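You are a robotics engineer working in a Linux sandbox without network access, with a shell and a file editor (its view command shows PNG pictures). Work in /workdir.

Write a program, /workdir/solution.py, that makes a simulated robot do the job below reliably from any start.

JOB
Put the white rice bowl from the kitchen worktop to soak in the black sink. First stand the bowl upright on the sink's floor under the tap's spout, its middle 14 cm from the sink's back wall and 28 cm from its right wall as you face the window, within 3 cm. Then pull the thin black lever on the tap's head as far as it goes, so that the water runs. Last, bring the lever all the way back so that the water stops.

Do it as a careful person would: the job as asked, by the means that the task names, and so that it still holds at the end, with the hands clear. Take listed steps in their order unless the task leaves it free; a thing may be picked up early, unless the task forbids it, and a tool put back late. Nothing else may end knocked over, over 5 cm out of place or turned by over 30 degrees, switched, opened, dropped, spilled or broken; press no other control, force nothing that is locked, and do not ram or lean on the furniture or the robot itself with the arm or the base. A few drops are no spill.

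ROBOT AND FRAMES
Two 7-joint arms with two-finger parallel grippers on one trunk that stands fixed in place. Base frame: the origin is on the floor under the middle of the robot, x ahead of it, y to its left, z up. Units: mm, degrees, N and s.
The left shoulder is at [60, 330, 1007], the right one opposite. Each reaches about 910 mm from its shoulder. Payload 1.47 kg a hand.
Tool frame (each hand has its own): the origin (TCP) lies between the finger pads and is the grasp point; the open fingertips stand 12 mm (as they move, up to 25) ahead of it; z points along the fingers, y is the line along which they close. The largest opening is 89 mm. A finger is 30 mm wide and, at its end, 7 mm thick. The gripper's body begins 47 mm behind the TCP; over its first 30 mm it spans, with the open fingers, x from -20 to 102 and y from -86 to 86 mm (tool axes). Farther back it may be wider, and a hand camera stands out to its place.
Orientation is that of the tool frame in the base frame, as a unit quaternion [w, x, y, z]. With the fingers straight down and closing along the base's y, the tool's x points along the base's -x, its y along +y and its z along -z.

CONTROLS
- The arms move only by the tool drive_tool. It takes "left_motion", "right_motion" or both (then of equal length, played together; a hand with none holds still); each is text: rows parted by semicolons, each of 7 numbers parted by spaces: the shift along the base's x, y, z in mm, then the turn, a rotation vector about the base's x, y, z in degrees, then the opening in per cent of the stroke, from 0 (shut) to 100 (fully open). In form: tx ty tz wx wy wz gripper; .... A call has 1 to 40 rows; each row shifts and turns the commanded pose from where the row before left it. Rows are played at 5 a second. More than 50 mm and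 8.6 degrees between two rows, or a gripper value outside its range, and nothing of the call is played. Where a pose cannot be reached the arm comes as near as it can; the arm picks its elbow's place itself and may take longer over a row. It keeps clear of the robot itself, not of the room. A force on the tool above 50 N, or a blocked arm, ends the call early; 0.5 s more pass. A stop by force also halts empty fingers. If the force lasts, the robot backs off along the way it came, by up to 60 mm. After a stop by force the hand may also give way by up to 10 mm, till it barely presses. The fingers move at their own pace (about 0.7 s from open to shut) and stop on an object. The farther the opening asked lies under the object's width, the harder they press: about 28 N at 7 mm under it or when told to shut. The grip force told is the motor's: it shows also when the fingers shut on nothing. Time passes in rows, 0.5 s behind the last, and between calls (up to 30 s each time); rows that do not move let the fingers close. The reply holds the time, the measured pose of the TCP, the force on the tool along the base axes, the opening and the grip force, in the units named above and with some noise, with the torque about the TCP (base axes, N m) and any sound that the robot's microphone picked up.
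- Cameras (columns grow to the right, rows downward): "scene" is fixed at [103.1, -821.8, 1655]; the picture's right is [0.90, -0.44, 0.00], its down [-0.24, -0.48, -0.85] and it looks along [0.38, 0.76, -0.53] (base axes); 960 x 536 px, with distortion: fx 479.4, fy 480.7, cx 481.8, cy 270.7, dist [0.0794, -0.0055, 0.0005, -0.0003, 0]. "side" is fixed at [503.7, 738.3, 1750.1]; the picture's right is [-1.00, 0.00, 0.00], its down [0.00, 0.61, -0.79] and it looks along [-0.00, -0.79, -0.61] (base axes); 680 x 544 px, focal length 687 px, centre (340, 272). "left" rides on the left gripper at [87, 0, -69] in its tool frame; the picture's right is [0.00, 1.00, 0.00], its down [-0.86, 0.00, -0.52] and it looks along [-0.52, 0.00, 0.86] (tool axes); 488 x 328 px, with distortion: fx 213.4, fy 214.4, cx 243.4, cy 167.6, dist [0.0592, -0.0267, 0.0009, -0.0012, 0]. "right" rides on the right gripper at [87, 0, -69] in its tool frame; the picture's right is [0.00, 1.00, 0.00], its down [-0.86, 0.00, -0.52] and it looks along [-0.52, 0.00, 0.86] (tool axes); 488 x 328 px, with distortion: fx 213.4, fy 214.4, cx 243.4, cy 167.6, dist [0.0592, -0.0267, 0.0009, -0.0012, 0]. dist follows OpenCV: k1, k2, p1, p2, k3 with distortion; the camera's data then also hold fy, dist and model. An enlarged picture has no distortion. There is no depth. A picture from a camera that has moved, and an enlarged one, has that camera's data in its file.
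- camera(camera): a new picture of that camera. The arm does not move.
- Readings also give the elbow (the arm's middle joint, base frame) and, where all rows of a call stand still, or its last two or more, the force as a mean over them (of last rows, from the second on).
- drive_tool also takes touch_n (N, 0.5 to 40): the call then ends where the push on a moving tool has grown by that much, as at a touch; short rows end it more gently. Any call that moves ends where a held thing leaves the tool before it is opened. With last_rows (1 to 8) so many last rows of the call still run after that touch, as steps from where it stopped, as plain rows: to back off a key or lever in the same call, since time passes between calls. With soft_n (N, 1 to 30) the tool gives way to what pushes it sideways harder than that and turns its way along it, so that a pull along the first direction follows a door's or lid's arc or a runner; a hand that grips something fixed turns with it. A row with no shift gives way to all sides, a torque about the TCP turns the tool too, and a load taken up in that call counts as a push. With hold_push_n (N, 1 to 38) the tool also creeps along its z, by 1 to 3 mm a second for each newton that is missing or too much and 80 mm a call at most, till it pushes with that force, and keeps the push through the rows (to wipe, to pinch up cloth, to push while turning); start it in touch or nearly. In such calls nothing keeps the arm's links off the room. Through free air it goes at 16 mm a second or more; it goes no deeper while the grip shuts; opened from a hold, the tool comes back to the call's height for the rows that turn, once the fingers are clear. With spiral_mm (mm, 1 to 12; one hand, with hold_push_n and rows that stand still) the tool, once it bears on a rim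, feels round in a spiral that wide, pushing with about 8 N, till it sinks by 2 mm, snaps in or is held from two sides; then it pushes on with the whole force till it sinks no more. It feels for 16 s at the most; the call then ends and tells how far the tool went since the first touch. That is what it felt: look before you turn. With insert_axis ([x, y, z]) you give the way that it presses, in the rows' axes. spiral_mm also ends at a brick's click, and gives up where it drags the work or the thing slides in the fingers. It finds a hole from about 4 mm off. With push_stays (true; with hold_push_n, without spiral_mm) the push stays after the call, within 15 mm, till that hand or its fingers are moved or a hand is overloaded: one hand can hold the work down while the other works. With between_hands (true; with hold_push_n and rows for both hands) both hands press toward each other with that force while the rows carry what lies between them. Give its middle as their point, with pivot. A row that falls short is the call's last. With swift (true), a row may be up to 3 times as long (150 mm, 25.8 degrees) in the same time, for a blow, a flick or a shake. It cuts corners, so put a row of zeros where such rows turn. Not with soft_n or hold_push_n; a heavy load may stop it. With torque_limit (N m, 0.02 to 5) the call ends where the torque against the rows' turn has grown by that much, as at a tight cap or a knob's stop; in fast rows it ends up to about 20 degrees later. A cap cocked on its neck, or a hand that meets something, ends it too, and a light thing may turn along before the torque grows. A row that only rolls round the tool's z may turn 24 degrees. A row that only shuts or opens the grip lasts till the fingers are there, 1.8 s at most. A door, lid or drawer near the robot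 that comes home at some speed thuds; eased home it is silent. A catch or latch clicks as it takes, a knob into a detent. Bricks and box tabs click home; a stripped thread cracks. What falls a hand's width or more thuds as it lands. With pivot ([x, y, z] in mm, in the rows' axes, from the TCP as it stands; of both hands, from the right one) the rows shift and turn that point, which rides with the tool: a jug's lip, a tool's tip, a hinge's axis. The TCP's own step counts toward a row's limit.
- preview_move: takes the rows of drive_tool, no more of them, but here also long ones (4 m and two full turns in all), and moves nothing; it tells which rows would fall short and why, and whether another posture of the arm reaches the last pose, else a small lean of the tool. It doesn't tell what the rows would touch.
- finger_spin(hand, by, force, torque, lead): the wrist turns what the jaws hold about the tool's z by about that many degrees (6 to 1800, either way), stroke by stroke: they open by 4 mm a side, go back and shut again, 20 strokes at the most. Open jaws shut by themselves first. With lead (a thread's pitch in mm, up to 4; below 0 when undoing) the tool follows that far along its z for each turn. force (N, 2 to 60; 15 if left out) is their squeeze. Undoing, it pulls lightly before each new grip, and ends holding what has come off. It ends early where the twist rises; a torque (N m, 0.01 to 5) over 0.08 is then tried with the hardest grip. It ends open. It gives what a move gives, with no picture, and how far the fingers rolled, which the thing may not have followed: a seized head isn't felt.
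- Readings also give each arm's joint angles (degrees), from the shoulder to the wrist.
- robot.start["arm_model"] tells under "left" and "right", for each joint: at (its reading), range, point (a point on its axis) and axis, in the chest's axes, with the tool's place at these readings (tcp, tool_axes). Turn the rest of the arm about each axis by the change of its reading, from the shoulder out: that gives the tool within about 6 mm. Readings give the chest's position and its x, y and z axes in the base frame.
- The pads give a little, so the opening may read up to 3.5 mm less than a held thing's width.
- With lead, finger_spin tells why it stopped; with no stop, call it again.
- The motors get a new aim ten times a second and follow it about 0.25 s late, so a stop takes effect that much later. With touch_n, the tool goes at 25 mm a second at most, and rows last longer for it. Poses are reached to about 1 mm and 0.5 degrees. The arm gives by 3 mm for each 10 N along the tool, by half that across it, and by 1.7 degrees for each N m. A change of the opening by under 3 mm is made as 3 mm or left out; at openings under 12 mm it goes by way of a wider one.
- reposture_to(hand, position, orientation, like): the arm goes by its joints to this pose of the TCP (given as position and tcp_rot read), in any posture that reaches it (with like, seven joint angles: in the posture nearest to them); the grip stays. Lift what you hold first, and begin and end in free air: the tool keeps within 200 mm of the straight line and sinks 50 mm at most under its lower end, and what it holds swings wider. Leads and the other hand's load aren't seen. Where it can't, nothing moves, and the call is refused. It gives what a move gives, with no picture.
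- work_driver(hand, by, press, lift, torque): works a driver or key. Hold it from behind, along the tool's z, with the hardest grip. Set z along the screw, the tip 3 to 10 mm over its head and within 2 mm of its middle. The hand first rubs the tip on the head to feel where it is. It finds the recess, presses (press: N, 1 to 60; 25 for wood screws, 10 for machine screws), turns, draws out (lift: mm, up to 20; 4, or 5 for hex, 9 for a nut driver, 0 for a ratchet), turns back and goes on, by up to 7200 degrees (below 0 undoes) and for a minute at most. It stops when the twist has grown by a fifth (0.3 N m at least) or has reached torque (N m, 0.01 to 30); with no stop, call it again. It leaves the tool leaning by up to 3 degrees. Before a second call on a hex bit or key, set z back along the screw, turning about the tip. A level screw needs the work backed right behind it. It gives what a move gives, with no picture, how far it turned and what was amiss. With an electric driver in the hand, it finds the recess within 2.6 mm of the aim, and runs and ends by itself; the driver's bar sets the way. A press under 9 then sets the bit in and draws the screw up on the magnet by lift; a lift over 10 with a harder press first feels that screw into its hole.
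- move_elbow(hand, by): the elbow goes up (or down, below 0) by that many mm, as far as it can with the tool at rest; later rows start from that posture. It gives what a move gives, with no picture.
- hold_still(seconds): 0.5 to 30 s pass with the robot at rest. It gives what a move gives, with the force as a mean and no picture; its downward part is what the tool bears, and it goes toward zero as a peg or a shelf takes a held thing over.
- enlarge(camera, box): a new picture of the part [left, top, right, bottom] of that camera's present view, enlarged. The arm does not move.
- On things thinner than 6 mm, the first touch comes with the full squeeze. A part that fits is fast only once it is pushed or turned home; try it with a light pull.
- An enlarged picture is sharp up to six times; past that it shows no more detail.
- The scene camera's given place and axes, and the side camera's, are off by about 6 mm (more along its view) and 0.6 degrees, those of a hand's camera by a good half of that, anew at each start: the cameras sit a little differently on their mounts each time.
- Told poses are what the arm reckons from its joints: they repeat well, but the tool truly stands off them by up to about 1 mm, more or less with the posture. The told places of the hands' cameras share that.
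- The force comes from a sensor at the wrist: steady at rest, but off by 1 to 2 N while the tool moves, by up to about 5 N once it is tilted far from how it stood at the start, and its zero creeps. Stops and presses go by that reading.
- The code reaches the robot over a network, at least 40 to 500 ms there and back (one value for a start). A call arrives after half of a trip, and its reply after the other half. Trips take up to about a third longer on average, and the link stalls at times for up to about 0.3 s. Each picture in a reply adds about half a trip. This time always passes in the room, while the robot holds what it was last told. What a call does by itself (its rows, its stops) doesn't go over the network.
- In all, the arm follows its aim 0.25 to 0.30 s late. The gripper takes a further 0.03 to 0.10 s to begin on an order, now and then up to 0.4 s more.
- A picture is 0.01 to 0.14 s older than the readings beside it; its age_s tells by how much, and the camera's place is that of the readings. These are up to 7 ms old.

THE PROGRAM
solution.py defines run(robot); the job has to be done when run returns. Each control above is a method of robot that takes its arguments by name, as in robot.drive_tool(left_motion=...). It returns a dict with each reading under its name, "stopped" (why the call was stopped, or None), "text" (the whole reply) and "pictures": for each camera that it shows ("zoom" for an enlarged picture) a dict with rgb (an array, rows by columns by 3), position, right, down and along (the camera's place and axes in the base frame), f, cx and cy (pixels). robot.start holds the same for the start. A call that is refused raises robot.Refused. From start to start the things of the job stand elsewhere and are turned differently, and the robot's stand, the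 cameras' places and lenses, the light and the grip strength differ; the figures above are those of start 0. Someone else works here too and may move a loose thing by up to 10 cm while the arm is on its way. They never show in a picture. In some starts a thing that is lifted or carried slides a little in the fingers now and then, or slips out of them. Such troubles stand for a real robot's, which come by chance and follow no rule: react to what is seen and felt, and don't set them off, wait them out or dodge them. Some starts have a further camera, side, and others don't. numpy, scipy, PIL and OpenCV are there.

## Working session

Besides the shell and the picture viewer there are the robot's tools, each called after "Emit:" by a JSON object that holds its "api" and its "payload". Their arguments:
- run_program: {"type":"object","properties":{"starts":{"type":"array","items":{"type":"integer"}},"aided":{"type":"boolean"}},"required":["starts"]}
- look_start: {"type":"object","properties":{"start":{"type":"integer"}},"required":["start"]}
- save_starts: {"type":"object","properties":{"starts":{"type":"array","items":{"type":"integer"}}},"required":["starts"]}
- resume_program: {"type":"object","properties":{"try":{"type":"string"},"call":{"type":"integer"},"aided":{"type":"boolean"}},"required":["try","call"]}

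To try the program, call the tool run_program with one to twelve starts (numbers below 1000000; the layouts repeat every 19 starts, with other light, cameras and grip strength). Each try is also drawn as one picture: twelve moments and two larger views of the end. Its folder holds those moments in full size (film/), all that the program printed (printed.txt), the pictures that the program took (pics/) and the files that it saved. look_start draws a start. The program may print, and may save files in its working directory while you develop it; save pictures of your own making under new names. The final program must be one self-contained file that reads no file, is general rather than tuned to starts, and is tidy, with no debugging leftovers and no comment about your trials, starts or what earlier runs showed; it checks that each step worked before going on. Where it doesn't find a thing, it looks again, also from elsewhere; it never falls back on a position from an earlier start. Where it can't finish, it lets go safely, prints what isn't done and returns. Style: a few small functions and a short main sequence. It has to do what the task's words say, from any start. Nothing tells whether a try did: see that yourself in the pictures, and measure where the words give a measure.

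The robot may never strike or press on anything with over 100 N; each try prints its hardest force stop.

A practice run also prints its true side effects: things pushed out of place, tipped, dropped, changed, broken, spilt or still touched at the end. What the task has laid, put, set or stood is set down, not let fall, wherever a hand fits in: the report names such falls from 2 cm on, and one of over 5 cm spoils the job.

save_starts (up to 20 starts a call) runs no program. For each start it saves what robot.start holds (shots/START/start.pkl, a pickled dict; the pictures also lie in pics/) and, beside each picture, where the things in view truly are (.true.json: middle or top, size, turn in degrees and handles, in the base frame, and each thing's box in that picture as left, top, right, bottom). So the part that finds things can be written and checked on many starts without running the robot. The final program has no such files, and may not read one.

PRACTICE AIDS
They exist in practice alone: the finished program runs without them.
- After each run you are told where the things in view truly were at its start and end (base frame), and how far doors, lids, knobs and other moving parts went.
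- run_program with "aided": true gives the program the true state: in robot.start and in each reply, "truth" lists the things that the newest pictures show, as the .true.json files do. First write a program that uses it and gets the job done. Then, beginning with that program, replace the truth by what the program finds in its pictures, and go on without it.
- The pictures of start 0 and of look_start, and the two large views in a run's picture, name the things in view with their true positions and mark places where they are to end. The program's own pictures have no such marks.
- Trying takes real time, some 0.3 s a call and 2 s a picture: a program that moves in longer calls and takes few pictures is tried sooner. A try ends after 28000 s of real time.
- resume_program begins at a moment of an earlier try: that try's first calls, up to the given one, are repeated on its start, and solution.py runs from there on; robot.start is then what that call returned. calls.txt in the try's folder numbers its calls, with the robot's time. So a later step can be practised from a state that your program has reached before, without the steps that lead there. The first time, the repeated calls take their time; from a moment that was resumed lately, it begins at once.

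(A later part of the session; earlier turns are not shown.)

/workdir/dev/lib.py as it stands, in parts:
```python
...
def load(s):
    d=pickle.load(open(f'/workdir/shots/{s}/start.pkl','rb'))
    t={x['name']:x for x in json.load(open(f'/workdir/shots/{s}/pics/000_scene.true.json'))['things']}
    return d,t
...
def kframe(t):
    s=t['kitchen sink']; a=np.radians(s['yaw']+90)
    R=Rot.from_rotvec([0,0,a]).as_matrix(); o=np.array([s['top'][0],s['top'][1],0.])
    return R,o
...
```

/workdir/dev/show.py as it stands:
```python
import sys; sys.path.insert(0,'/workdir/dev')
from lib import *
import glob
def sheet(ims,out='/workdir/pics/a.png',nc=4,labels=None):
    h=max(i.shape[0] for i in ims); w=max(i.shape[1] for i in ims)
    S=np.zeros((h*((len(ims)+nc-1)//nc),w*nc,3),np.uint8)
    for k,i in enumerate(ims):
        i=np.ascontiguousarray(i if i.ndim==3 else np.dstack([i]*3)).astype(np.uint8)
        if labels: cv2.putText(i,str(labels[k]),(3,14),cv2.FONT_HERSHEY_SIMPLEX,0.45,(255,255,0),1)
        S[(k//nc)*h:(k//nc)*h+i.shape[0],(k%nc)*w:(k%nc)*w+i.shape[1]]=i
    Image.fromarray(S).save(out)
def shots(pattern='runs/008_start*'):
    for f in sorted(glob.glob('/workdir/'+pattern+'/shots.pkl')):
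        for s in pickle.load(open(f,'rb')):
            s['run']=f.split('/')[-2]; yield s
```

View /workdir/pics/a.png

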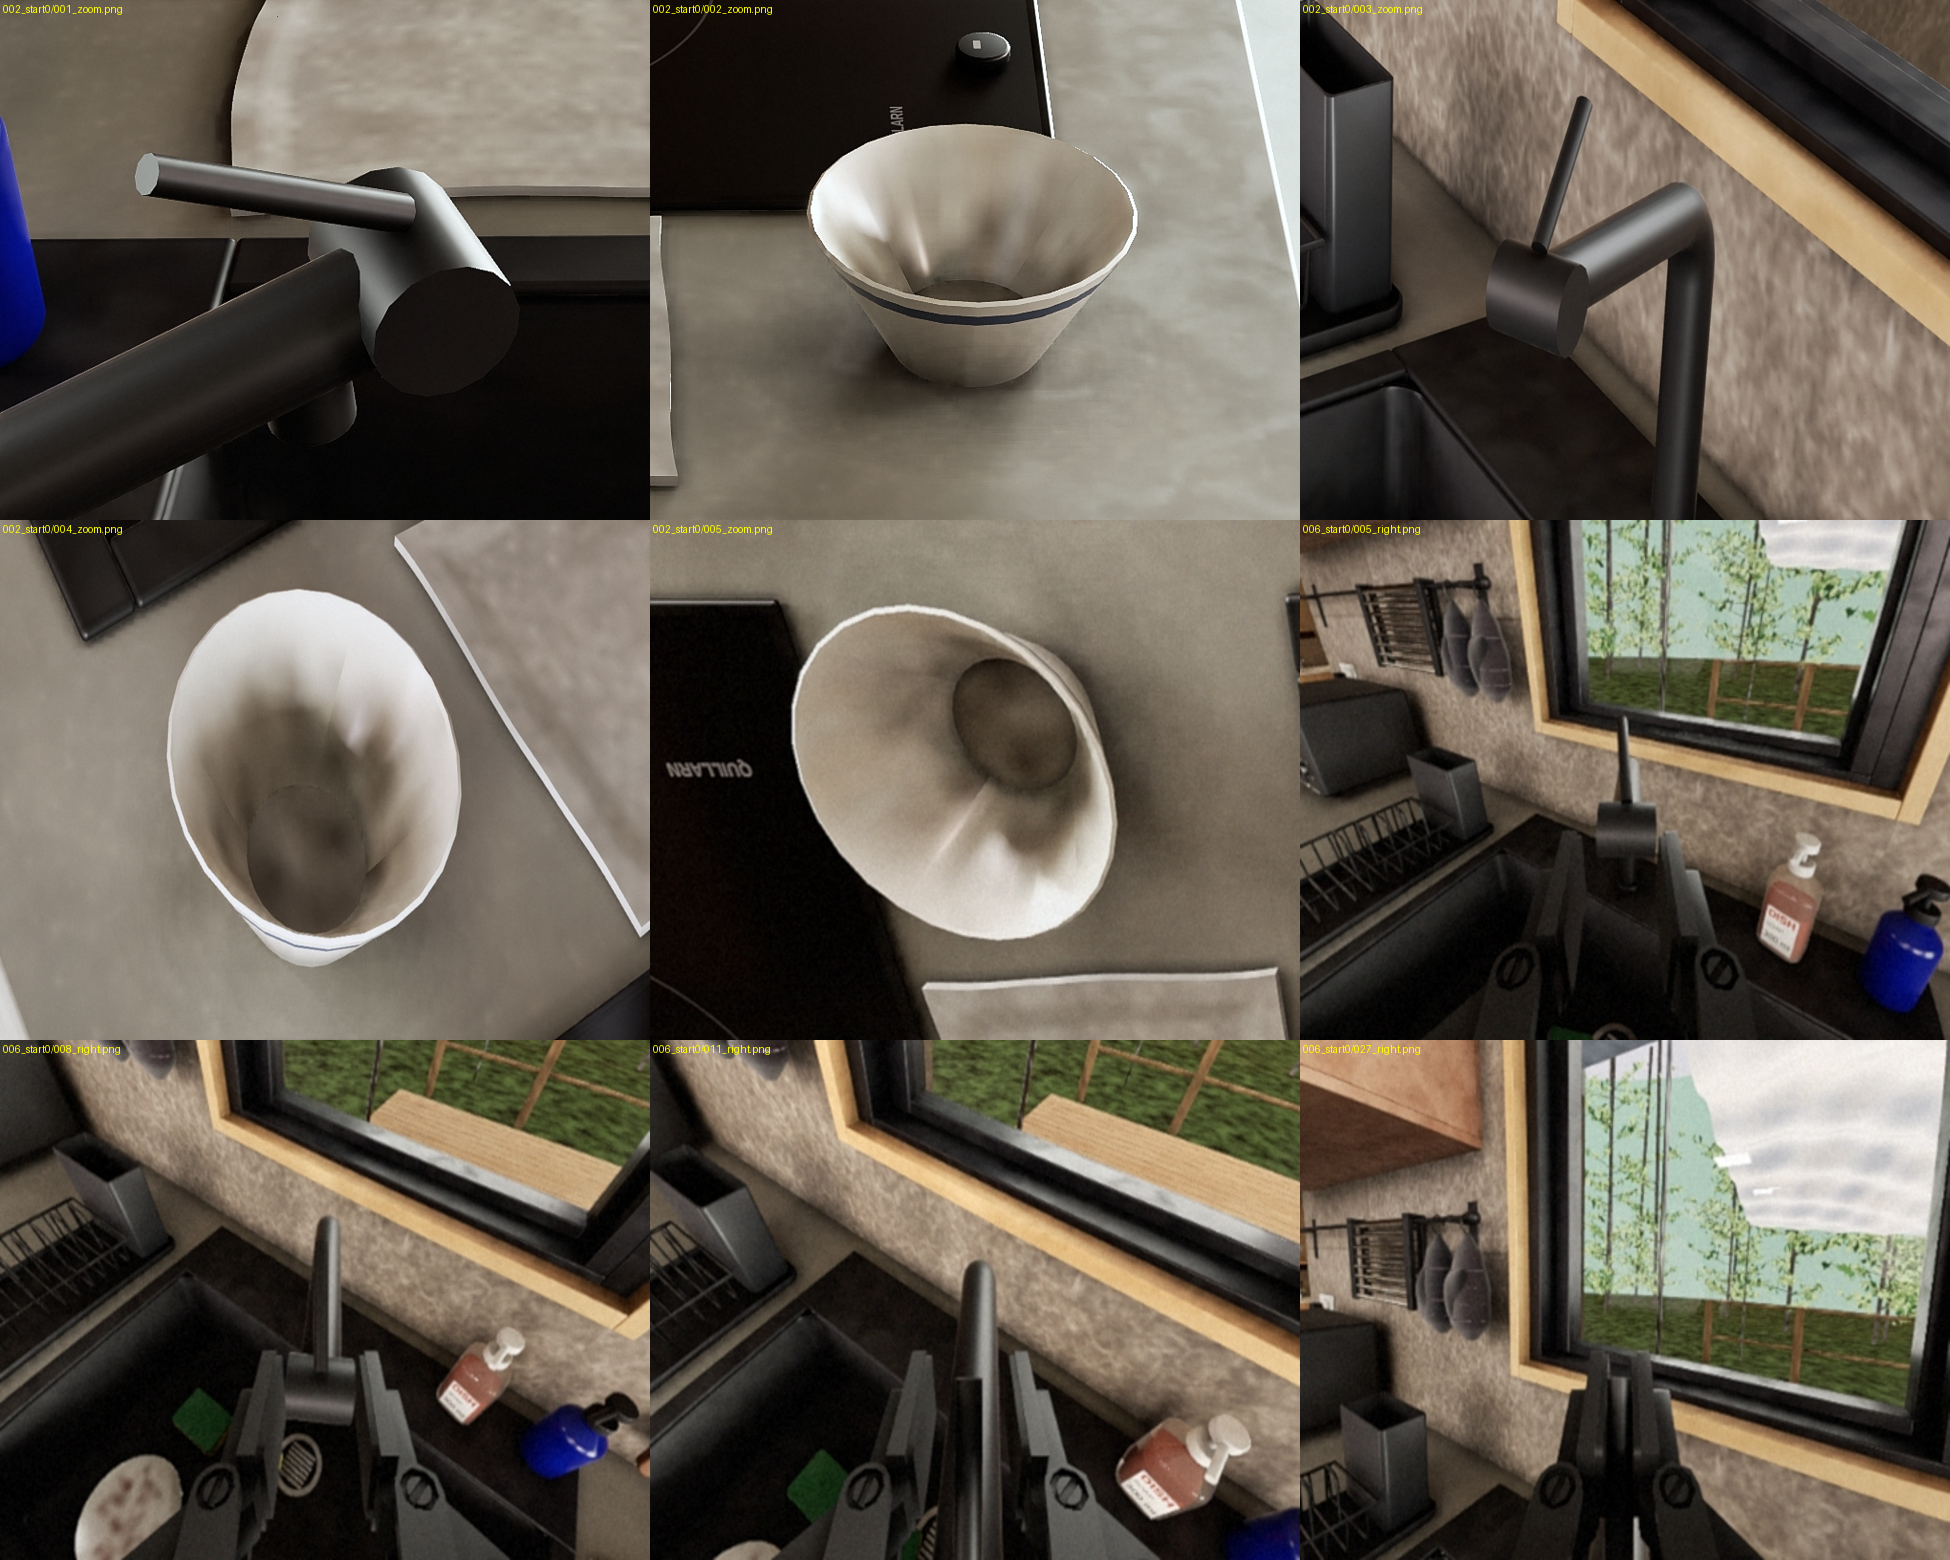

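```bash
cd /workdir && cat > dev/see.py <<'EOF'
import itertools
import numpy as np, cv2
from scipy.ndimage import map_coordinates
from scipy.spatial.transform import Rotation
UP=np.array([0,0,1.])
def heading(a):
    a=np.radians(a); return np.stack([np.cos(a),np.sin(a),0*a],-1)
def bearing(v): return np.degrees(np.arctan2(v[1],v[0]))
def grid(*axes): return np.stack(np.meshgrid(*axes),-1).reshape(-1,len(axes)).astype(float)
def shade(pic,points):
    d=points-pic['position']; z=np.maximum(d@pic['along'],1e-3)
    x,y=d@pic['right']/z,d@pic['down']/z
    r=np.minimum(x*x+y*y,2)
    k1,k2,p1,p2,_=pic.get('dist',np.zeros(5)); g=1+r*(k1+r*k2)
    col=pic['f']*(x*g+2*p1*x*y+p2*(r+2*x*x))+pic['cx']
    row=pic.get('fy',pic['f'])*(y*g+p1*(r+2*y*y)+2*p2*x*y)+pic['cy']
    return map_coordinates(pic['rgb'].mean(2),[row,col],order=1,cval=np.nan)
def contrast(pic,light,dark):
    a,b=shade(pic,light),shade(pic,dark)
    return np.nan_to_num(np.tanh((a-b)/(0.15*(a+b)+10))).mean(-1)
def match(pics,outline,tries,steps,gap,finest=2):
    steps=np.array(steps,float); near=grid(*[np.arange(-2,3)]*len(steps))
    while True:
        def f(t):
            edge,out=outline(t)
            return sum(contrast(p,edge+out*gap,edge-out*gap) for p in pics)
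        score=np.concatenate([f(t) for t in np.array_split(tries,len(tries)//2000+1)])
        best=tries[score.argmax()]
        if steps[0]<0.4: return best,score.max()
        steps/=2; gap=max(gap/2,finest); tries=best+near*steps
EDGE=np.array([(-222,y,-1,0) for y in range(-340,341,40)]+[(x,s*362,0,s) for x in range(-200,301,40) for s in (-1,1)]+[(315,y,1,0) for y in range(-340,341,80)],float)
def sink_outline(t):
    a,b=heading(t[:,2:]),heading(t[:,2:]+90)
    mid=np.c_[t[:,:2],np.full(len(t),931.)][:,None]
    return mid+a*EDGE[:,:1]+b*EDGE[:,1:2],a*EDGE[:,2:3]+b*EDGE[:,3:]
EOF
cat > dev/t1.py <<'EOF'
import sys,time; sys.path.insert(0,'/workdir/dev')
from show import *
from see import *
np.set_printoptions(suppress=True,precision=1,linewidth=200)
for s in range(19):
    d,t=load(s); k=t['kitchen sink']; tr=np.array([*k['top'][:2],k['yaw']+90])
    t0=time.process_time()
    pics=[d['pictures'][c] for c in ('scene','left','right')]
    tries=grid(np.arange(300,1001,30),np.arange(-800,801,30),np.arange(-70,71,5))
    b,sc=match(pics,sink_outline,tries,(30,30,5),25,finest=5)
    print(s,tr,b-tr,round(sc,2),round(time.process_time()-t0,1))
for s in shots():
    if s['tag']!='survey': continue
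    k=s['sink']; tr=np.array([*k['top'][:2],k['yaw']+90])
    b,sc=match([s['pic']],sink_outline,tr+[7,-9,1]+grid(*[np.arange(-3,4)]*3)*[10,10,2],(10,10,2),12,finest=3)
    print(s['run'],b-tr,round(sc,2))
EOF
python3 dev/t1.py
```

```text
0 [595.  65.   0.] [ 4.3 -1.3  0.4] 1.97 4.1
1 [645.  15.   0.] [ 3.5  0.9 -0.4] 1.49 4.2
2 [645. 215.   0.] [-0.5 -0.2 -0. ] 1.48 4.1
3 [645. 215.   0.] [ 1.9  2.9 -0.1] 1.58 4.1
4 [795. 265.   0.] [ 1.2  6.6 -0.4] 1.43 4.3
5 [645. 215.   0.] [-2.3  4.5  0.2] 1.35 4.1
6 [645. 215.   0.] [ 1.2 -2.3 -0.5] 1.37 4.1
7 [645.  15.   0.] [-2.8 -5.9 -0.6] 1.81 4.0
8 [645.  65.   0.] [  2.6 -13.3   0. ] 1.75 3.6
9 [658. 467.  45.] [22.6 13.6  0.2] 1.37 3.6
10 [516. 608.  45.] [-13.5  -3.4   0. ] 1.21 3.1
11 [645. 215.   0.] [ 5.2 -5.8 -0.2] 1.68 2.5
12 [645. 215.   0.] [ 0.2  0.5 -0.3] 1.63 4.1
13 [645.  15.   0.] [ 4.7  0.4 -0.2] 1.7 4.3
14 [645. 215.   0.] [-6.8 -1.8  0.2] 1.37 4.2
15 [645. 415.   0.] [-2.1 -8.2 -0.2] 1.15 4.2
16 [645.  15.   0.] [-1.4 -4.1 -0.2] 1.74 4.3
17 [645.  15.   0.] [-4.7 -5.2 -0.1] 1.63 4.3
18 [645.  15.   0.] [-6.1 -7.3 -0.6] 1.27 5.0
008_start0 [-1.8  5.4 -0.3] 0.52
008_start1 [-1.8  1.6 -0.5] 0.64
008_start10 [ 8.9  4.4 -0.4] 0.68
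008_start11 [1.4 1.  0.1] 0.76
008_start12 [2.  2.9 0.2] 0.52
008_start2 [ 2.6  2.9 -0.1] 0.51
008_start3 [ 6.4 -4.9  0.2] 0.84
008_start5 [ 3.9 -2.1  0.2] 0.55
008_start6 [ 3.6 -1.2 -0.1] 0.8
008_start7 [ 5.8  5.7 -0.1] 0.73
008_start8 [-1.1 15.7  0.4] 0.52
008_start9 [-0.2  5.1 -0.2] 0.79
```

```bash
cd /workdir && cat > dev/t2.py <<'EOF'
import sys,time; sys.path.insert(0,'/workdir/dev')
from show import *
from see import *
from scipy.optimize import least_squares
np.set_printoptions(suppress=True,precision=1,linewidth=200)
E=np.array([(-222,y,-1,0) for y in range(-350,351,10)]+[(x,s*362,0,s) for x in range(-210,301,10) for s in (-1,1)]+[(315,y,1,0) for y in range(-350,351,10)],float)
def outl(t):
    a,b=heading(t[2]),heading(t[2]+90)
    return np.r_[t[:2],931]+a*E[:,:1]+b*E[:,1:2],a*E[:,2:3]+b*E[:,3:]
def edges(pic,t,reach=12):
    e,o=outl(t); s=np.arange(-reach,reach+.1,.25)
    P=e[:,None]+o[:,None]*s[:,None]
    sl=np.nan_to_num(shade(pic,P+o[:,None]*2)-shade(pic,P-o[:,None]*2))
    w=np.maximum(sl-0.6*sl.max(1,keepdims=True),0)+1e-9
    off=(w*s).sum(1)/w.sum(1)
    ok=(sl.max(1)>15)
    return e+o*off[:,None],ok,off
ims=[]
S=[s for s in shots() if s['tag']=='survey']
import matplotlib; matplotlib.use('Agg'); import matplotlib.pyplot as plt
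fig,ax=plt.subplots(4,1,figsize=(14,12))
for s in S:
    k=s['sink']; tr=np.array([*k['top'][:2],k['yaw']+90])
    p=s['pic']
    b,sc=match([p],sink_outline,tr+grid(*[np.arange(-3,4)]*3)*[10,10,2],(10,10,2),12,finest=3)
    X,ok,off=edges(p,b)
    A=np.c_[p['right'],p['down'],p['along']]
    e,o=outl(tr)
    def res(v):
        c=p['position']+A@v[:3]; d=X-p['position']; d=d+np.cross(A@np.radians(v[3:]),d)
        Y=c+d*((931-c[2])/d[:,2:]); return ((Y-e)*o).sum(1)
    r=least_squares(lambda v:np.r_[res(v)[ok],v/[3,3,3,.35,.35,.35]*.5],np.zeros(6),loss='cauchy',f_scale=.7)
    rr=res(r.x)
    print(s['run'],r.x[:3],r.x[3:].round(2).tolist(),ok.sum(),np.median(abs(rr[ok])).round(2))
    for i,(m,c) in enumerate([(E[:,2]==-1,1),(E[:,2]==1,1),(E[:,3]==1,0),(E[:,3]==-1,0)]):
        ax[i].plot(E[m&ok,c],rr[m&ok],'.'); ax[i].set_ylim(-8,8); ax[i].set_title(['front','back','left','right'][i]); ax[i].grid(True)
plt.savefig('pics/a.png',dpi=80)
EOF
python3 dev/t2.py
```

```text
Traceback (most recent call last):
  File "/workdir/dev/t2.py", line 20, in <module>
    import matplotlib; matplotlib.use('Agg'); import matplotlib.pyplot as plt
    ^^^^^^^^^^^^^^^^^
ModuleNotFoundError: No module named 'matplotlib'
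```

View /workdir/pics/a.png

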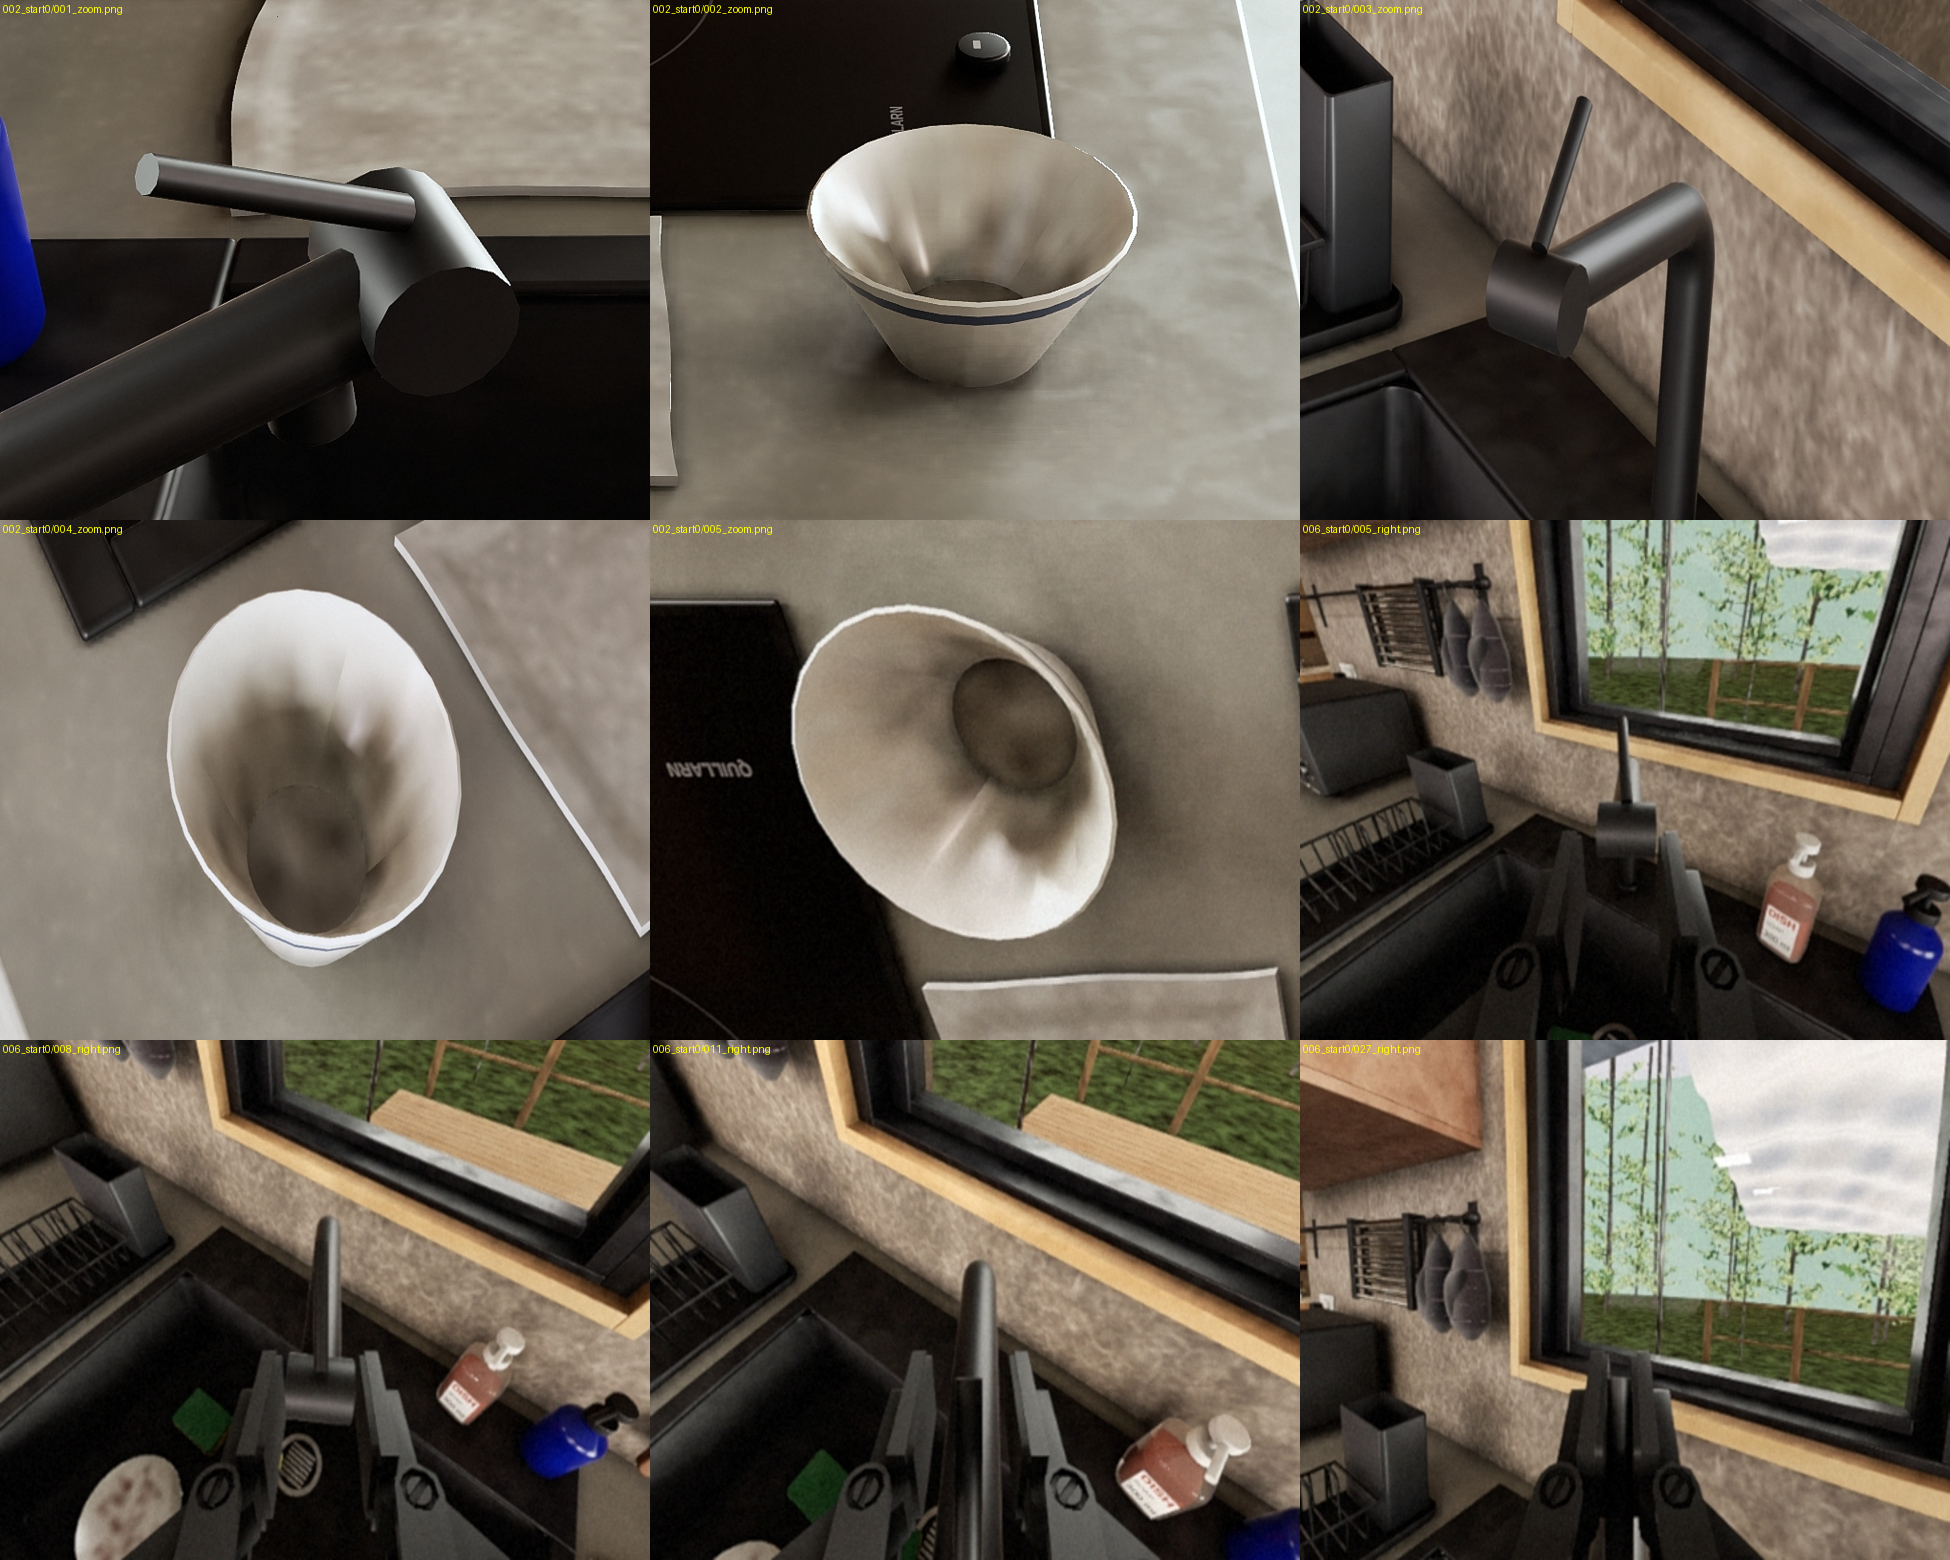

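```bash
cd /workdir && cat > dev/t2.py <<'EOF'
import sys,time; sys.path.insert(0,'/workdir/dev')
from show import *
from see import *
from scipy.optimize import least_squares
np.set_printoptions(suppress=True,precision=2,linewidth=200)
E=np.array([(-222,y,-1,0) for y in range(-350,351,10)]+[(x,s*362,0,s) for x in range(-210,301,10) for s in (-1,1)]+[(315,y,1,0) for y in range(-350,351,10)],float)
SIDE=np.where(E[:,2]==-1,0,np.where(E[:,2]==1,1,np.where(E[:,3]==1,2,3)))
def outl(t):
    a,b=heading(t[2]),heading(t[2]+90)
    return np.r_[t[:2],931]+a*E[:,:1]+b*E[:,1:2],a*E[:,2:3]+b*E[:,3:]
def edges(pic,t,reach=12):
    e,o=outl(t); s=np.arange(-reach,reach+.1,.25)
    P=e[:,None]+o[:,None]*s[:,None]
    sl=np.nan_to_num(shade(pic,P+o[:,None]*2)-shade(pic,P-o[:,None]*2))
    w=np.maximum(sl-0.6*sl.max(1,keepdims=True),0)+1e-9
    off=(w*s).sum(1)/w.sum(1)
    ok=(sl.max(1)>15)
    return e+o*off[:,None],ok,off
D={}
for s in shots():
    if s['tag'] not in('survey','pre110'): continue
    D.setdefault(s['run'],[]).append(s)
V=[]
for run,ss in D.items():
    k=ss[0]['sink']; tr=np.array([*k['top'][:2],k['yaw']+90])
    d,t=load(int(run.split('start')[1]))
    hand='right' if tr[1]<100 else 'left'
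    v=[]
    for p in [d['pictures'][hand],ss[0]['pic'],ss[1]['pic']]:
        b,sc=match([p],sink_outline,tr+grid(*[np.arange(-2,3)]*3)*[8,8,1],(8,8,1),12,finest=3)
        X,ok,off=edges(p,b); v.append((p,X,ok))
    V.append((run,tr,v))
def res(view,cam,tr,dims):
    p,X,ok=view; A=np.c_[p['right'],p['down'],p['along']]; e,o=outl(tr)
    c=p['position']+A@cam[:3]; d=X-p['position']; d=d+np.cross(A@np.radians(cam[3:]),d)
    Y=c+d*((931+dims[4]-c[2])/d[:,2:]); return (((Y-e)*o).sum(1)-dims[SIDE])[ok]
SIG=np.array([3,3,3,.35,.35,.35])
def allres(v):
    return np.concatenate([np.r_[np.concatenate([res(w,v[5+6*i:11+6*i],tr,v[:5]) for w in vs]),v[5+6*i:11+6*i]/SIG*.5] for i,(run,tr,vs) in enumerate(V)])
r=least_squares(allres,np.zeros(5+6*len(V)),loss='soft_l1',f_scale=.5)
r=least_squares(allres,r.x,loss='cauchy',f_scale=.5)
dims=r.x[:5]; print('dims front back left right z',dims)
for i,(run,tr,vs) in enumerate(V):
    cam=r.x[5+6*i:11+6*i]
    print(run,cam,[(w[2].sum(),np.median(abs(res(w,cam,tr,dims))).round(2)) for w in vs])
    for use in ([1],[0,1],[1,2],[0,1,2]):
        f=lambda v:np.r_[np.concatenate([res(vs[j],v[3:],tr+v[:3],dims) for j in use]),v[3:]/SIG*.5]
        q=least_squares(f,np.zeros(9),loss='soft_l1',f_scale=.5); q=least_squares(f,q.x,loss='cauchy',f_scale=.5)
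        print('     ',use,q.x[:3],q.x[3:]-cam)
EOF
python3 dev/t2.py
```

```text
dims front back left right z [0.68 4.2  1.9  2.82 1.52]
008_start0 [-1.95 -1.25  4.98  0.05  0.14 -0.11] [(np.int64(200), np.float64(0.41)), (np.int64(209), np.float64(0.67)), (np.int64(138), np.float64(1.96))]
      [1] [-1.42  3.96 -0.22] [ 1.96  1.56  0.51  0.19 -0.35  0.15]
      [0, 1] [ 0.69  0.94 -0.4 ] [ 3.53 -1.55 -0.67 -0.06 -0.24  0.4 ]
      [1, 2] [ 3.07 -4.46  0.58] [14.05  2.95  0.24  0.2  -0.52 -0.64]
      [0, 1, 2] [-0.38  0.63  0.13] [-0.81 -0.1  -0.28 -0.    0.07 -0.1 ]
008_start1 [-2.65  2.79  2.35  0.3   0.17  0.12] [(np.int64(199), np.float64(0.27)), (np.int64(215), np.float64(0.83)), (np.int64(109), np.float64(0.73))]
      [1] [2.3  1.48 0.19] [ 2.65 -2.44 -0.42 -0.01 -0.1  -0.14]
      [0, 1] [0.11 0.99 0.02] [ 1.64 -0.19 -0.84  0.   -0.08  0.03]
      [1, 2] [ 7.21 -2.35  1.65] [13.41 -4.36  0.38  0.01 -0.42 -1.55]
      [0, 1, 2] [-0.22  0.99  0.19] [-0.4   0.35 -0.7   0.03  0.06 -0.11]
008_start10 [ 0.3   5.6  -1.86 -0.3  -0.04 -0.28] [(np.int64(155), np.float64(0.81)), (np.int64(213), np.float64(0.38)), (np.int64(88), np.float64(0.46))]
      [1] [ 2.77  2.21 -0.3 ] [-0.3  -5.88  0.47 -0.18 -0.02  0.29]
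      [0, 1] [-0.79 -0.85  0.26] [ 2.92 -2.09 -0.75 -0.24 -0.17 -0.26]
      [1, 2] [ 0.96 -2.32 -0.37] [ 2.39 -2.29 -0.52 -0.2  -0.    0.35]
      [0, 1, 2] [-0.56 -0.69 -0.02] [ 0.76 -0.57 -0.2  -0.07 -0.03 -0.04]
008_start11 [-2.5   1.91  0.71  0.28  0.27 -0.03] [(np.int64(141), np.float64(1.76)), (np.int64(211), np.float64(0.3)), (np.int64(76), np.float64(0.31))]
      [1] [ 0.57 -1.09  0.08] [ 2.5  -1.75 -0.05 -0.11 -0.11 -0.  ]
      [0, 1] [ 0.59 -1.55 -0.4 ] [ 1.49 -1.91  0.01 -0.12 -0.02  0.48]
      [1, 2] [-2.67  6.25  1.03] [-0.54  2.45 -1.15 -0.13 -0.35 -0.94]
      [0, 1, 2] [ 0.49 -1.61 -0.18] [ 0.25 -0.7   0.1  -0.02  0.07  0.23]
008_start12 [-2.03 -1.29  2.17 -0.14  0.04  0.02] [(np.int64(179), np.float64(0.75)), (np.int64(223), np.float64(0.5)), (np.int64(97), np.float64(0.28))]
      [1] [-2.38 -0.33  0.11] [ 2.03  1.51 -1.23 -0.13 -0.11 -0.  ]
      [0, 1] [ 0.85 -0.71 -0.19] [-0.63  0.34  0.11  0.04  0.05  0.3 ]
      [1, 2] [ 0.45 -2.36 -0.33] [ 1.78 -1.62 -0.44 -0.13  0.01  0.41]
      [0, 1, 2] [ 0.78 -0.68 -0.07] [0.03 0.2  0.01 0.02 0.01 0.18]
008_start2 [-0.03  3.39  3.03  0.06 -0.13  0.33] [(np.int64(180), np.float64(0.36)), (np.int64(215), np.float64(0.47)), (np.int64(89), np.float64(0.46))]
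      [1] [1.08 2.53 0.31] [ 0.03 -3.02 -0.72 -0.24 -0.18 -0.28]
      [0, 1] [-0.06 -0.4   0.35] [ 1.39  0.06 -0.1  -0.02 -0.08 -0.31]
      [1, 2] [ 0.35 -1.99 -0.28] [ 0.64 -1.61 -0.32 -0.1   0.08  0.31]
      [0, 1, 2] [ 0.17 -0.41 -0.03] [ 0.42 -0.15  0.18 -0.01 -0.02  0.07]
008_start3 [-3.9   3.7  -6.2   0.12 -0.04 -0.01] [(np.int64(175), np.float64(1.17)), (np.int64(217), np.float64(2.19)), (np.int64(99), np.float64(0.43))]
      [1] [ 3.8  -2.55  0.25] [ 3.89 -4.    0.14 -0.33 -0.07  0.03]
      [0, 1] [3.07 0.41 0.17] [-2.07  1.19  0.66  0.02  0.14  0.11]
      [1, 2] [ 1.62 -1.36 -0.26] [ 0.51 -1.18 -0.25 -0.28  0.1   0.52]
      [0, 1, 2] [2.95 0.42 0.1 ] [-3.25  1.61  0.6   0.05  0.21  0.14]
008_start5 [-1.03  3.4   0.15 -0.16 -0.    0.22] [(np.int64(184), np.float64(0.59)), (np.int64(218), np.float64(0.29)), (np.int64(100), np.float64(0.38))]
      [1] [2.95 0.32 0.18] [ 1.02 -3.24  0.51 -0.03 -0.12 -0.2 ]
      [0, 1] [-0.6   0.28  0.26] [ 1.3   0.7  -0.19  0.03 -0.09 -0.31]
      [1, 2] [ 0.07 -0.49 -0.15] [ 0.63 -0.39 -0.05 -0.   -0.01  0.1 ]
      [0, 1, 2] [-0.4   0.22 -0.1 ] [ 1.16  0.17  0.04  0.01 -0.08  0.03]
008_start6 [-3.11  4.79 -1.22  0.26  0.17 -0.2 ] [(np.int64(180), np.float64(0.54)), (np.int64(213), np.float64(0.32)), (np.int64(100), np.float64(0.55))]
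      [1] [ 4.26 -1.47 -0.14] [ 3.11 -4.8   1.19 -0.02 -0.16  0.19]
      [0, 1] [-0.06  0.3   0.14] [ 3.23 -0.75  0.02 -0.05 -0.22 -0.1 ]
      [1, 2] [-1.35 -1.15 -0.27] [ 3.55  0.39 -0.18 -0.04 -0.14  0.3 ]
      [0, 1, 2] [-0.14  0.5   0.08] [-0.63  0.21  0.04  0.01  0.03 -0.09]
008_start7 [-0.01  3.   -2.46 -0.26  0.24 -0.11] [(np.int64(209), np.float64(0.49)), (np.int64(212), np.float64(0.33)), (np.int64(150), np.float64(1.09))]
      [1] [ 1.39  3.09 -0.14] [ 0.   -3.33  0.71 -0.03 -0.14  0.09]
      [0, 1] [-0.8  -0.28  0.09] [ 1.94 -1.74 -0.65 -0.18 -0.16 -0.14]
      [1, 2] [ 0.12 -2.12 -0.06] [ 3.87  0.39 -0.14 -0.02 -0.14  0.  ]
      [0, 1, 2] [-0.41 -0.17 -0.03] [-0.39 -0.52  0.04 -0.04  0.02 -0.  ]
008_start8 [-2.4   0.47  4.38  0.09  0.82  0.13] [(np.int64(204), np.float64(0.37)), (np.int64(215), np.float64(1.52)), (np.int64(93), np.float64(0.51))]
      [1] [0.06 4.32 0.24] [ 2.39 -0.15 -2.59 -0.04 -0.32 -0.17]
      [0, 1] [ 1.73  1.57 -0.11] [ 5.34  1.38 -2.09  0.07 -0.29  0.11]
      [1, 2] [-0.3   1.55 -0.04] [ 3.36  1.53 -3.06 -0.05 -0.24  0.1 ]
      [0, 1, 2] [1.06 1.55 0.16] [ 3.77  1.96 -2.26  0.08 -0.2  -0.13]
008_start9 [ 1.29  2.06 -3.59  0.22  0.18 -0.07] [(np.int64(210), np.float64(0.46)), (np.int64(213), np.float64(0.48)), (np.int64(83), np.float64(3.45))]
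      [1] [0.43 1.5  0.08] [-1.29 -2.42 -0.55 -0.19  0.01  0.03]
      [0, 1] [0.41 0.06 0.24] [-0.27  0.05 -0.05 -0.01  0.01 -0.1 ]
      [1, 2] [14.14  2.55  0.51] [  2.32 -15.65   2.77  -0.19  -0.1   -0.38]
      [0, 1, 2] [0.5  0.08 0.2 ] [-0.11 -0.21 -0.03 -0.02  0.   -0.06]
```

```bash
cd /workdir && cat > dev/t3.py <<'EOF'
import sys,time; sys.path.insert(0,'/workdir/dev')
from show import *
from see import *
np.set_printoptions(suppress=True,precision=1,linewidth=200)
RING=heading(np.arange(0,360,7.5))
def mk(K,o):
    def foot(t):
        z=np.where((abs(t[:,0])<195)&(abs(t[:,1])<333),775,930)
        return np.c_[t,z]@K.T+o
    def outline(t): return foot(t)[:,None]+UP*57+RING*58,-RING
    return foot,outline
G=grid(np.arange(-300,260,8),np.arange(-900,901,8))
def find(pics,K,o,tb,gap=6):
    foot,outline=mk(K,o)
    b,sc=match(pics,outline,G,(8,8),gap,finest=2)
    far=G[np.linalg.norm((foot(G)-tb)[:,:2],axis=1)>30]
    b2,sc2=match(pics,outline,far,(8,8),gap,finest=2)
    return foot(b[None])[0],sc,b2,sc2
if __name__=='__main__':
  for s in range(19):
    d,t=load(s); K,o=kframe(t); tb=np.array([*t['rice bowl']['centre'][:2],930])
    pics=[d['pictures'][c] for c in ('scene','left','right')]
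    b,sc,b2,sc2=find(pics,K,o,tb)
    print(s,b-tb,round(sc,2),'| other',b2,round(sc2,2))
  for s in shots():
    if s['tag'] not in ('survey','pre110','pre50','at','placed') or 'rice bowl' not in s['truth']: continue
    K,o=kframe({'kitchen sink':s['sink']}); tb=s['truth']['rice bowl']; tb=np.array([*tb['centre'][:2],tb['foot_top_z'][0]])
    b,sc,b2,sc2=find([s['pic']],K,o,tb)
    print(s['run'][4:],s['tag'],b-tb,round(sc,2),'| other',b2,round(sc2,2))
EOF
python3 dev/t3.py
```

```text
0 [ 0.2 -4.2  0. ] 1.31 | other [-96.2 174.5] 0.86
1 [0.2 1.8 0. ] 1.01 | other [-106.2  179.2] 0.73
2 [-4.  0.  0.] 1.56 | other [-102.   177.8] 0.52
3 [1.8 2.5 0. ] 1.01 | other [-146.8 -443.2] 0.54
4 [-2.2 -2.8  0. ] 1.1 | other [ 236.8 -164.5] 0.55
5 [ 2.  -6.2  0. ] 0.88 | other [-94.5 145.5] 0.83
6 [-5.2 -0.2  0. ] 0.98 | other [ -12.2 -449.2] 0.51
7 [  98.8  682.5 -155. ] 0.77 | other [-108.2  159.5] 0.77
8 [ 0. -6.  0.] 1.23 | other [-97.8 186.2] 0.82
9 [ 84. 590.   0.] 0.47 | other [217.8 -49.5] 0.47
10 [-18.1   1.8   0. ] 1.14 | other [-119.2  351.2] 0.66
11 [-1.5 -3.8  0. ] 1.46 | other [-103.8  164.2] 0.95
12 [-2.  -0.8  0. ] 1.47 | other [-102.8  184.2] 0.72
13 [  47.2  643.8 -155. ] 0.96 | other [-95.8 163.8] 0.96
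14 [ 0.5 -3.8  0. ] 1.13 | other [-160.5 -450.8] 0.53
15 [-0.8 -3.5  0. ] 1.11 | other [-98.5 169.2] 0.62
16 [ 115.2  625.  -155. ] 0.95 | other [-109.8  180. ] 0.95
17 [ 120.8  622.8 -155. ] 0.94 | other [-104.2  177.8] 0.94
18 [ 119.2  615.5 -155. ] 0.9 | other [-105.8  170.5] 0.9
start0 survey [-95.8 433.8   0. ] 0.43 | other [-274.8  -45.2] 0.43
start0 pre110 [1.2 0.8 0. ] 0.62 | other [ -65.2 -271. ] 0.32
start0 pre50 [  99.8  315.  -155. ] 0.4 | other [ -79.2 -164. ] 0.4
start0 at [ 113.5  541.8 -155. ] 0.3 | other [-65.5  62.8] 0.3
start0 placed [1.  0.8 0. ] 0.98 | other [-88.8 119.5] 0.65
start1 survey [  66.2  372.  -155. ] 0.35 | other [-181.8 -137. ] 0.35
start1 pre110 [ 141.5  611.  -155. ] 0.5 | other [-106.5  102. ] 0.5
start1 pre50 [ 138.5  598.2 -155. ] 0.42 | other [-109.5   89.2] 0.42
start1 at [ 154.   454.8 -155. ] 0.32 | other [-94.  -54.2] 0.32
start1 placed [-0.8 -1.2  0. ] 1.0 | other [-84.8 114.8] 0.63
start10 survey [0.8 4.1 0. ] 0.76 | other [-268.5  -44.2] 0.38
start10 pre110 [-0.1 -5.9  0. ] 0.77 | other [  -3.  -478.2] 0.28
start10 pre50 [ 109.   265.4 -155. ] 0.29 | other [  46.2 -332.8] 0.29
start10 at [40.8 -4.7  0. ] 0.38 | other [-193.  -475.5] 0.38
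start10 placed [ 2.  -4.9  0. ] 0.99 | other [-93.5 120. ] 0.39
start11 survey [-1.   3.2  0. ] 0.79 | other [-94.  193.2] 0.39
start11 pre110 [-2.2 -0.5  0. ] 0.91 | other [  -9.5 -305.2] 0.29
start11 pre50 [-2.8  1.   0. ] 0.78 | other [  70.2 -253.5] 0.45
start11 at [-3.8 -1.   0. ] 0.73 | other [  8.8 -23. ] 0.32
start11 placed [-0.5  0.5  0. ] 1.0 | other [-91.8 121. ] 0.41
start12 survey [-1.5 -0.8  0. ] 0.68 | other [-99.8 191.8] 0.36
start12 pre110 [-2.5  1.2  0. ] 0.9 | other [2.2 0.8] 0.3
start12 pre50 [ 113.   206.2 -155. ] 0.39 | other [-130.  -242.8] 0.39
start12 pre110 [-2.8  0.8  0. ] 0.91 | other [   3.2 -477.2] 0.26
start12 pre50 [-2.2  1.5  0. ] 0.81 | other [ -0.2 -13.5] 0.24
start12 at [ 411.5  309.  -155. ] 0.4 | other [ 168.5 -140. ] 0.4
start12 placed [-2.   1.5  0. ] 1.0 | other [-97.5 125.5] 0.36
start2 survey [ 3.2 -6.   0. ] 0.61 | other [-166.8   50. ] 0.33
start2 pre110 [-2.  -2.8  0. ] 0.83 | other [-111.5  107.5] 0.41
start2 pre50 [195.5   9.    0. ] 0.32 | other [ -17.5 -481. ] 0.32
start2 pre110 [-1.5 -4.   0. ] 0.69 | other [ 6.  -7.8] 0.29
start2 pre50 [-1.  -3.5  0. ] 0.64 | other [-104.2 -307. ] 0.32
start2 at [ 53. -12.   0.] 0.39 | other [-160. -502.] 0.39
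start2 placed [-0.5 -2.5  0. ] 1.0 | other [-97.5 119. ] 0.35
start3 survey [-22.8 379.2   0. ] 0.38 | other [-246.8  -81.8] 0.38
start3 pre110 [-8.2  3.2  0. ] 0.46 | other [  4.5 -17.8] 0.3
start3 pre50 [167.  -18.8   0. ] 0.34 | other [ -57.  -479.8] 0.34
start3 at [ 28.  -28.8   0. ] 0.38 | other [-196.  -489.8] 0.38
start3 placed [-5.2  0.2  0. ] 0.69 | other [-91.  118.2] 0.46
start5 survey [ 4.5 -0.8  0. ] 0.72 | other [-247.5  -71.2] 0.35
start5 pre110 [-3.8 -2.5  0. ] 0.68 | other [-3.  -6.2] 0.3
start5 pre50 [-5.5 -1.5  0. ] 0.5 | other [-138.5 -322.8] 0.33
start5 at [-3.8 -4.8  0. ] 0.4 | other [-146.  -492.2] 0.44
start5 placed [-3.2 -2.2  0. ] 1.0 | other [-93.2 119. ] 0.37
start6 survey [ 45.  508.8   0. ] 0.28 | other [-202.    38.8] 0.28
start6 pre110 [-5.2 -2.8  0. ] 0.58 | other [12.2 -0.5] 0.27
start6 pre50 [-6.5 -2.5  0. ] 0.45 | other [ -2.5 -13. ] 0.29
start6 at [ 41.5 -22.2   0. ] 0.45 | other [-205.5 -492.2] 0.45
start6 placed [-4.2 -3.   0. ] 1.0 | other [-89.8 119. ] 0.35
start7 survey [ 121.5  709.8 -155. ] 0.38 | other [-85.5 186.8] 0.38
start7 pre110 [ 1.8 -2.   0. ] 0.65 | other [19.8 -8.2] 0.3
start7 pre50 [ 2.8 -6.5  0. ] 0.49 | other [ -85.5 -250. ] 0.42
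start7 at [ 46.  -19.2   0. ] 0.34 | other [-161.  -542.2] 0.34
start7 placed [-132.8  165.2    0. ] 0.96 | other [-74.8 105.2] 0.96
start8 survey [ -23.2  374.8 -155. ] 0.34 | other [-188.2 -140.2] 0.34
start8 pre110 [2.8 2.8 0. ] 0.79 | other [-88.2 124.2] 0.34
start8 pre50 [ 113.   373.8 -155. ] 0.41 | other [-47.  -83.2] 0.41
start8 pre110 [3. 3. 0.] 0.69 | other [-89.5 130. ] 0.4
start8 pre110 [2.5 2.8 0. ] 0.89 | other [ -16.5 -258. ] 0.28
start8 pre50 [2.2 2.  0. ] 0.69 | other [ -53.2 -130.2] 0.45
start8 at [  36.   114.2 -155. ] 0.4 | other [-122.  -318.8] 0.4
start8 placed [2.8 3.8 0. ] 1.0 | other [-83.  118.2] 0.67
start9 survey [-312.4  544.  -155. ] 0.4 | other [-95.  198.2] 0.4
start9 pre110 [-1.4  1.5  0. ] 0.87 | other [ 0.8 24. ] 0.27
start9 pre50 [-2.8  0.4  0. ] 0.54 | other [ -56.8 -453.5] 0.26
start9 at [-4.4 -0.1  0. ] 0.5 | other [-220.8 -439. ] 0.41
start9 placed [-0.   3.5  0. ] 0.98 | other [-90.8 134. ] 0.46
```

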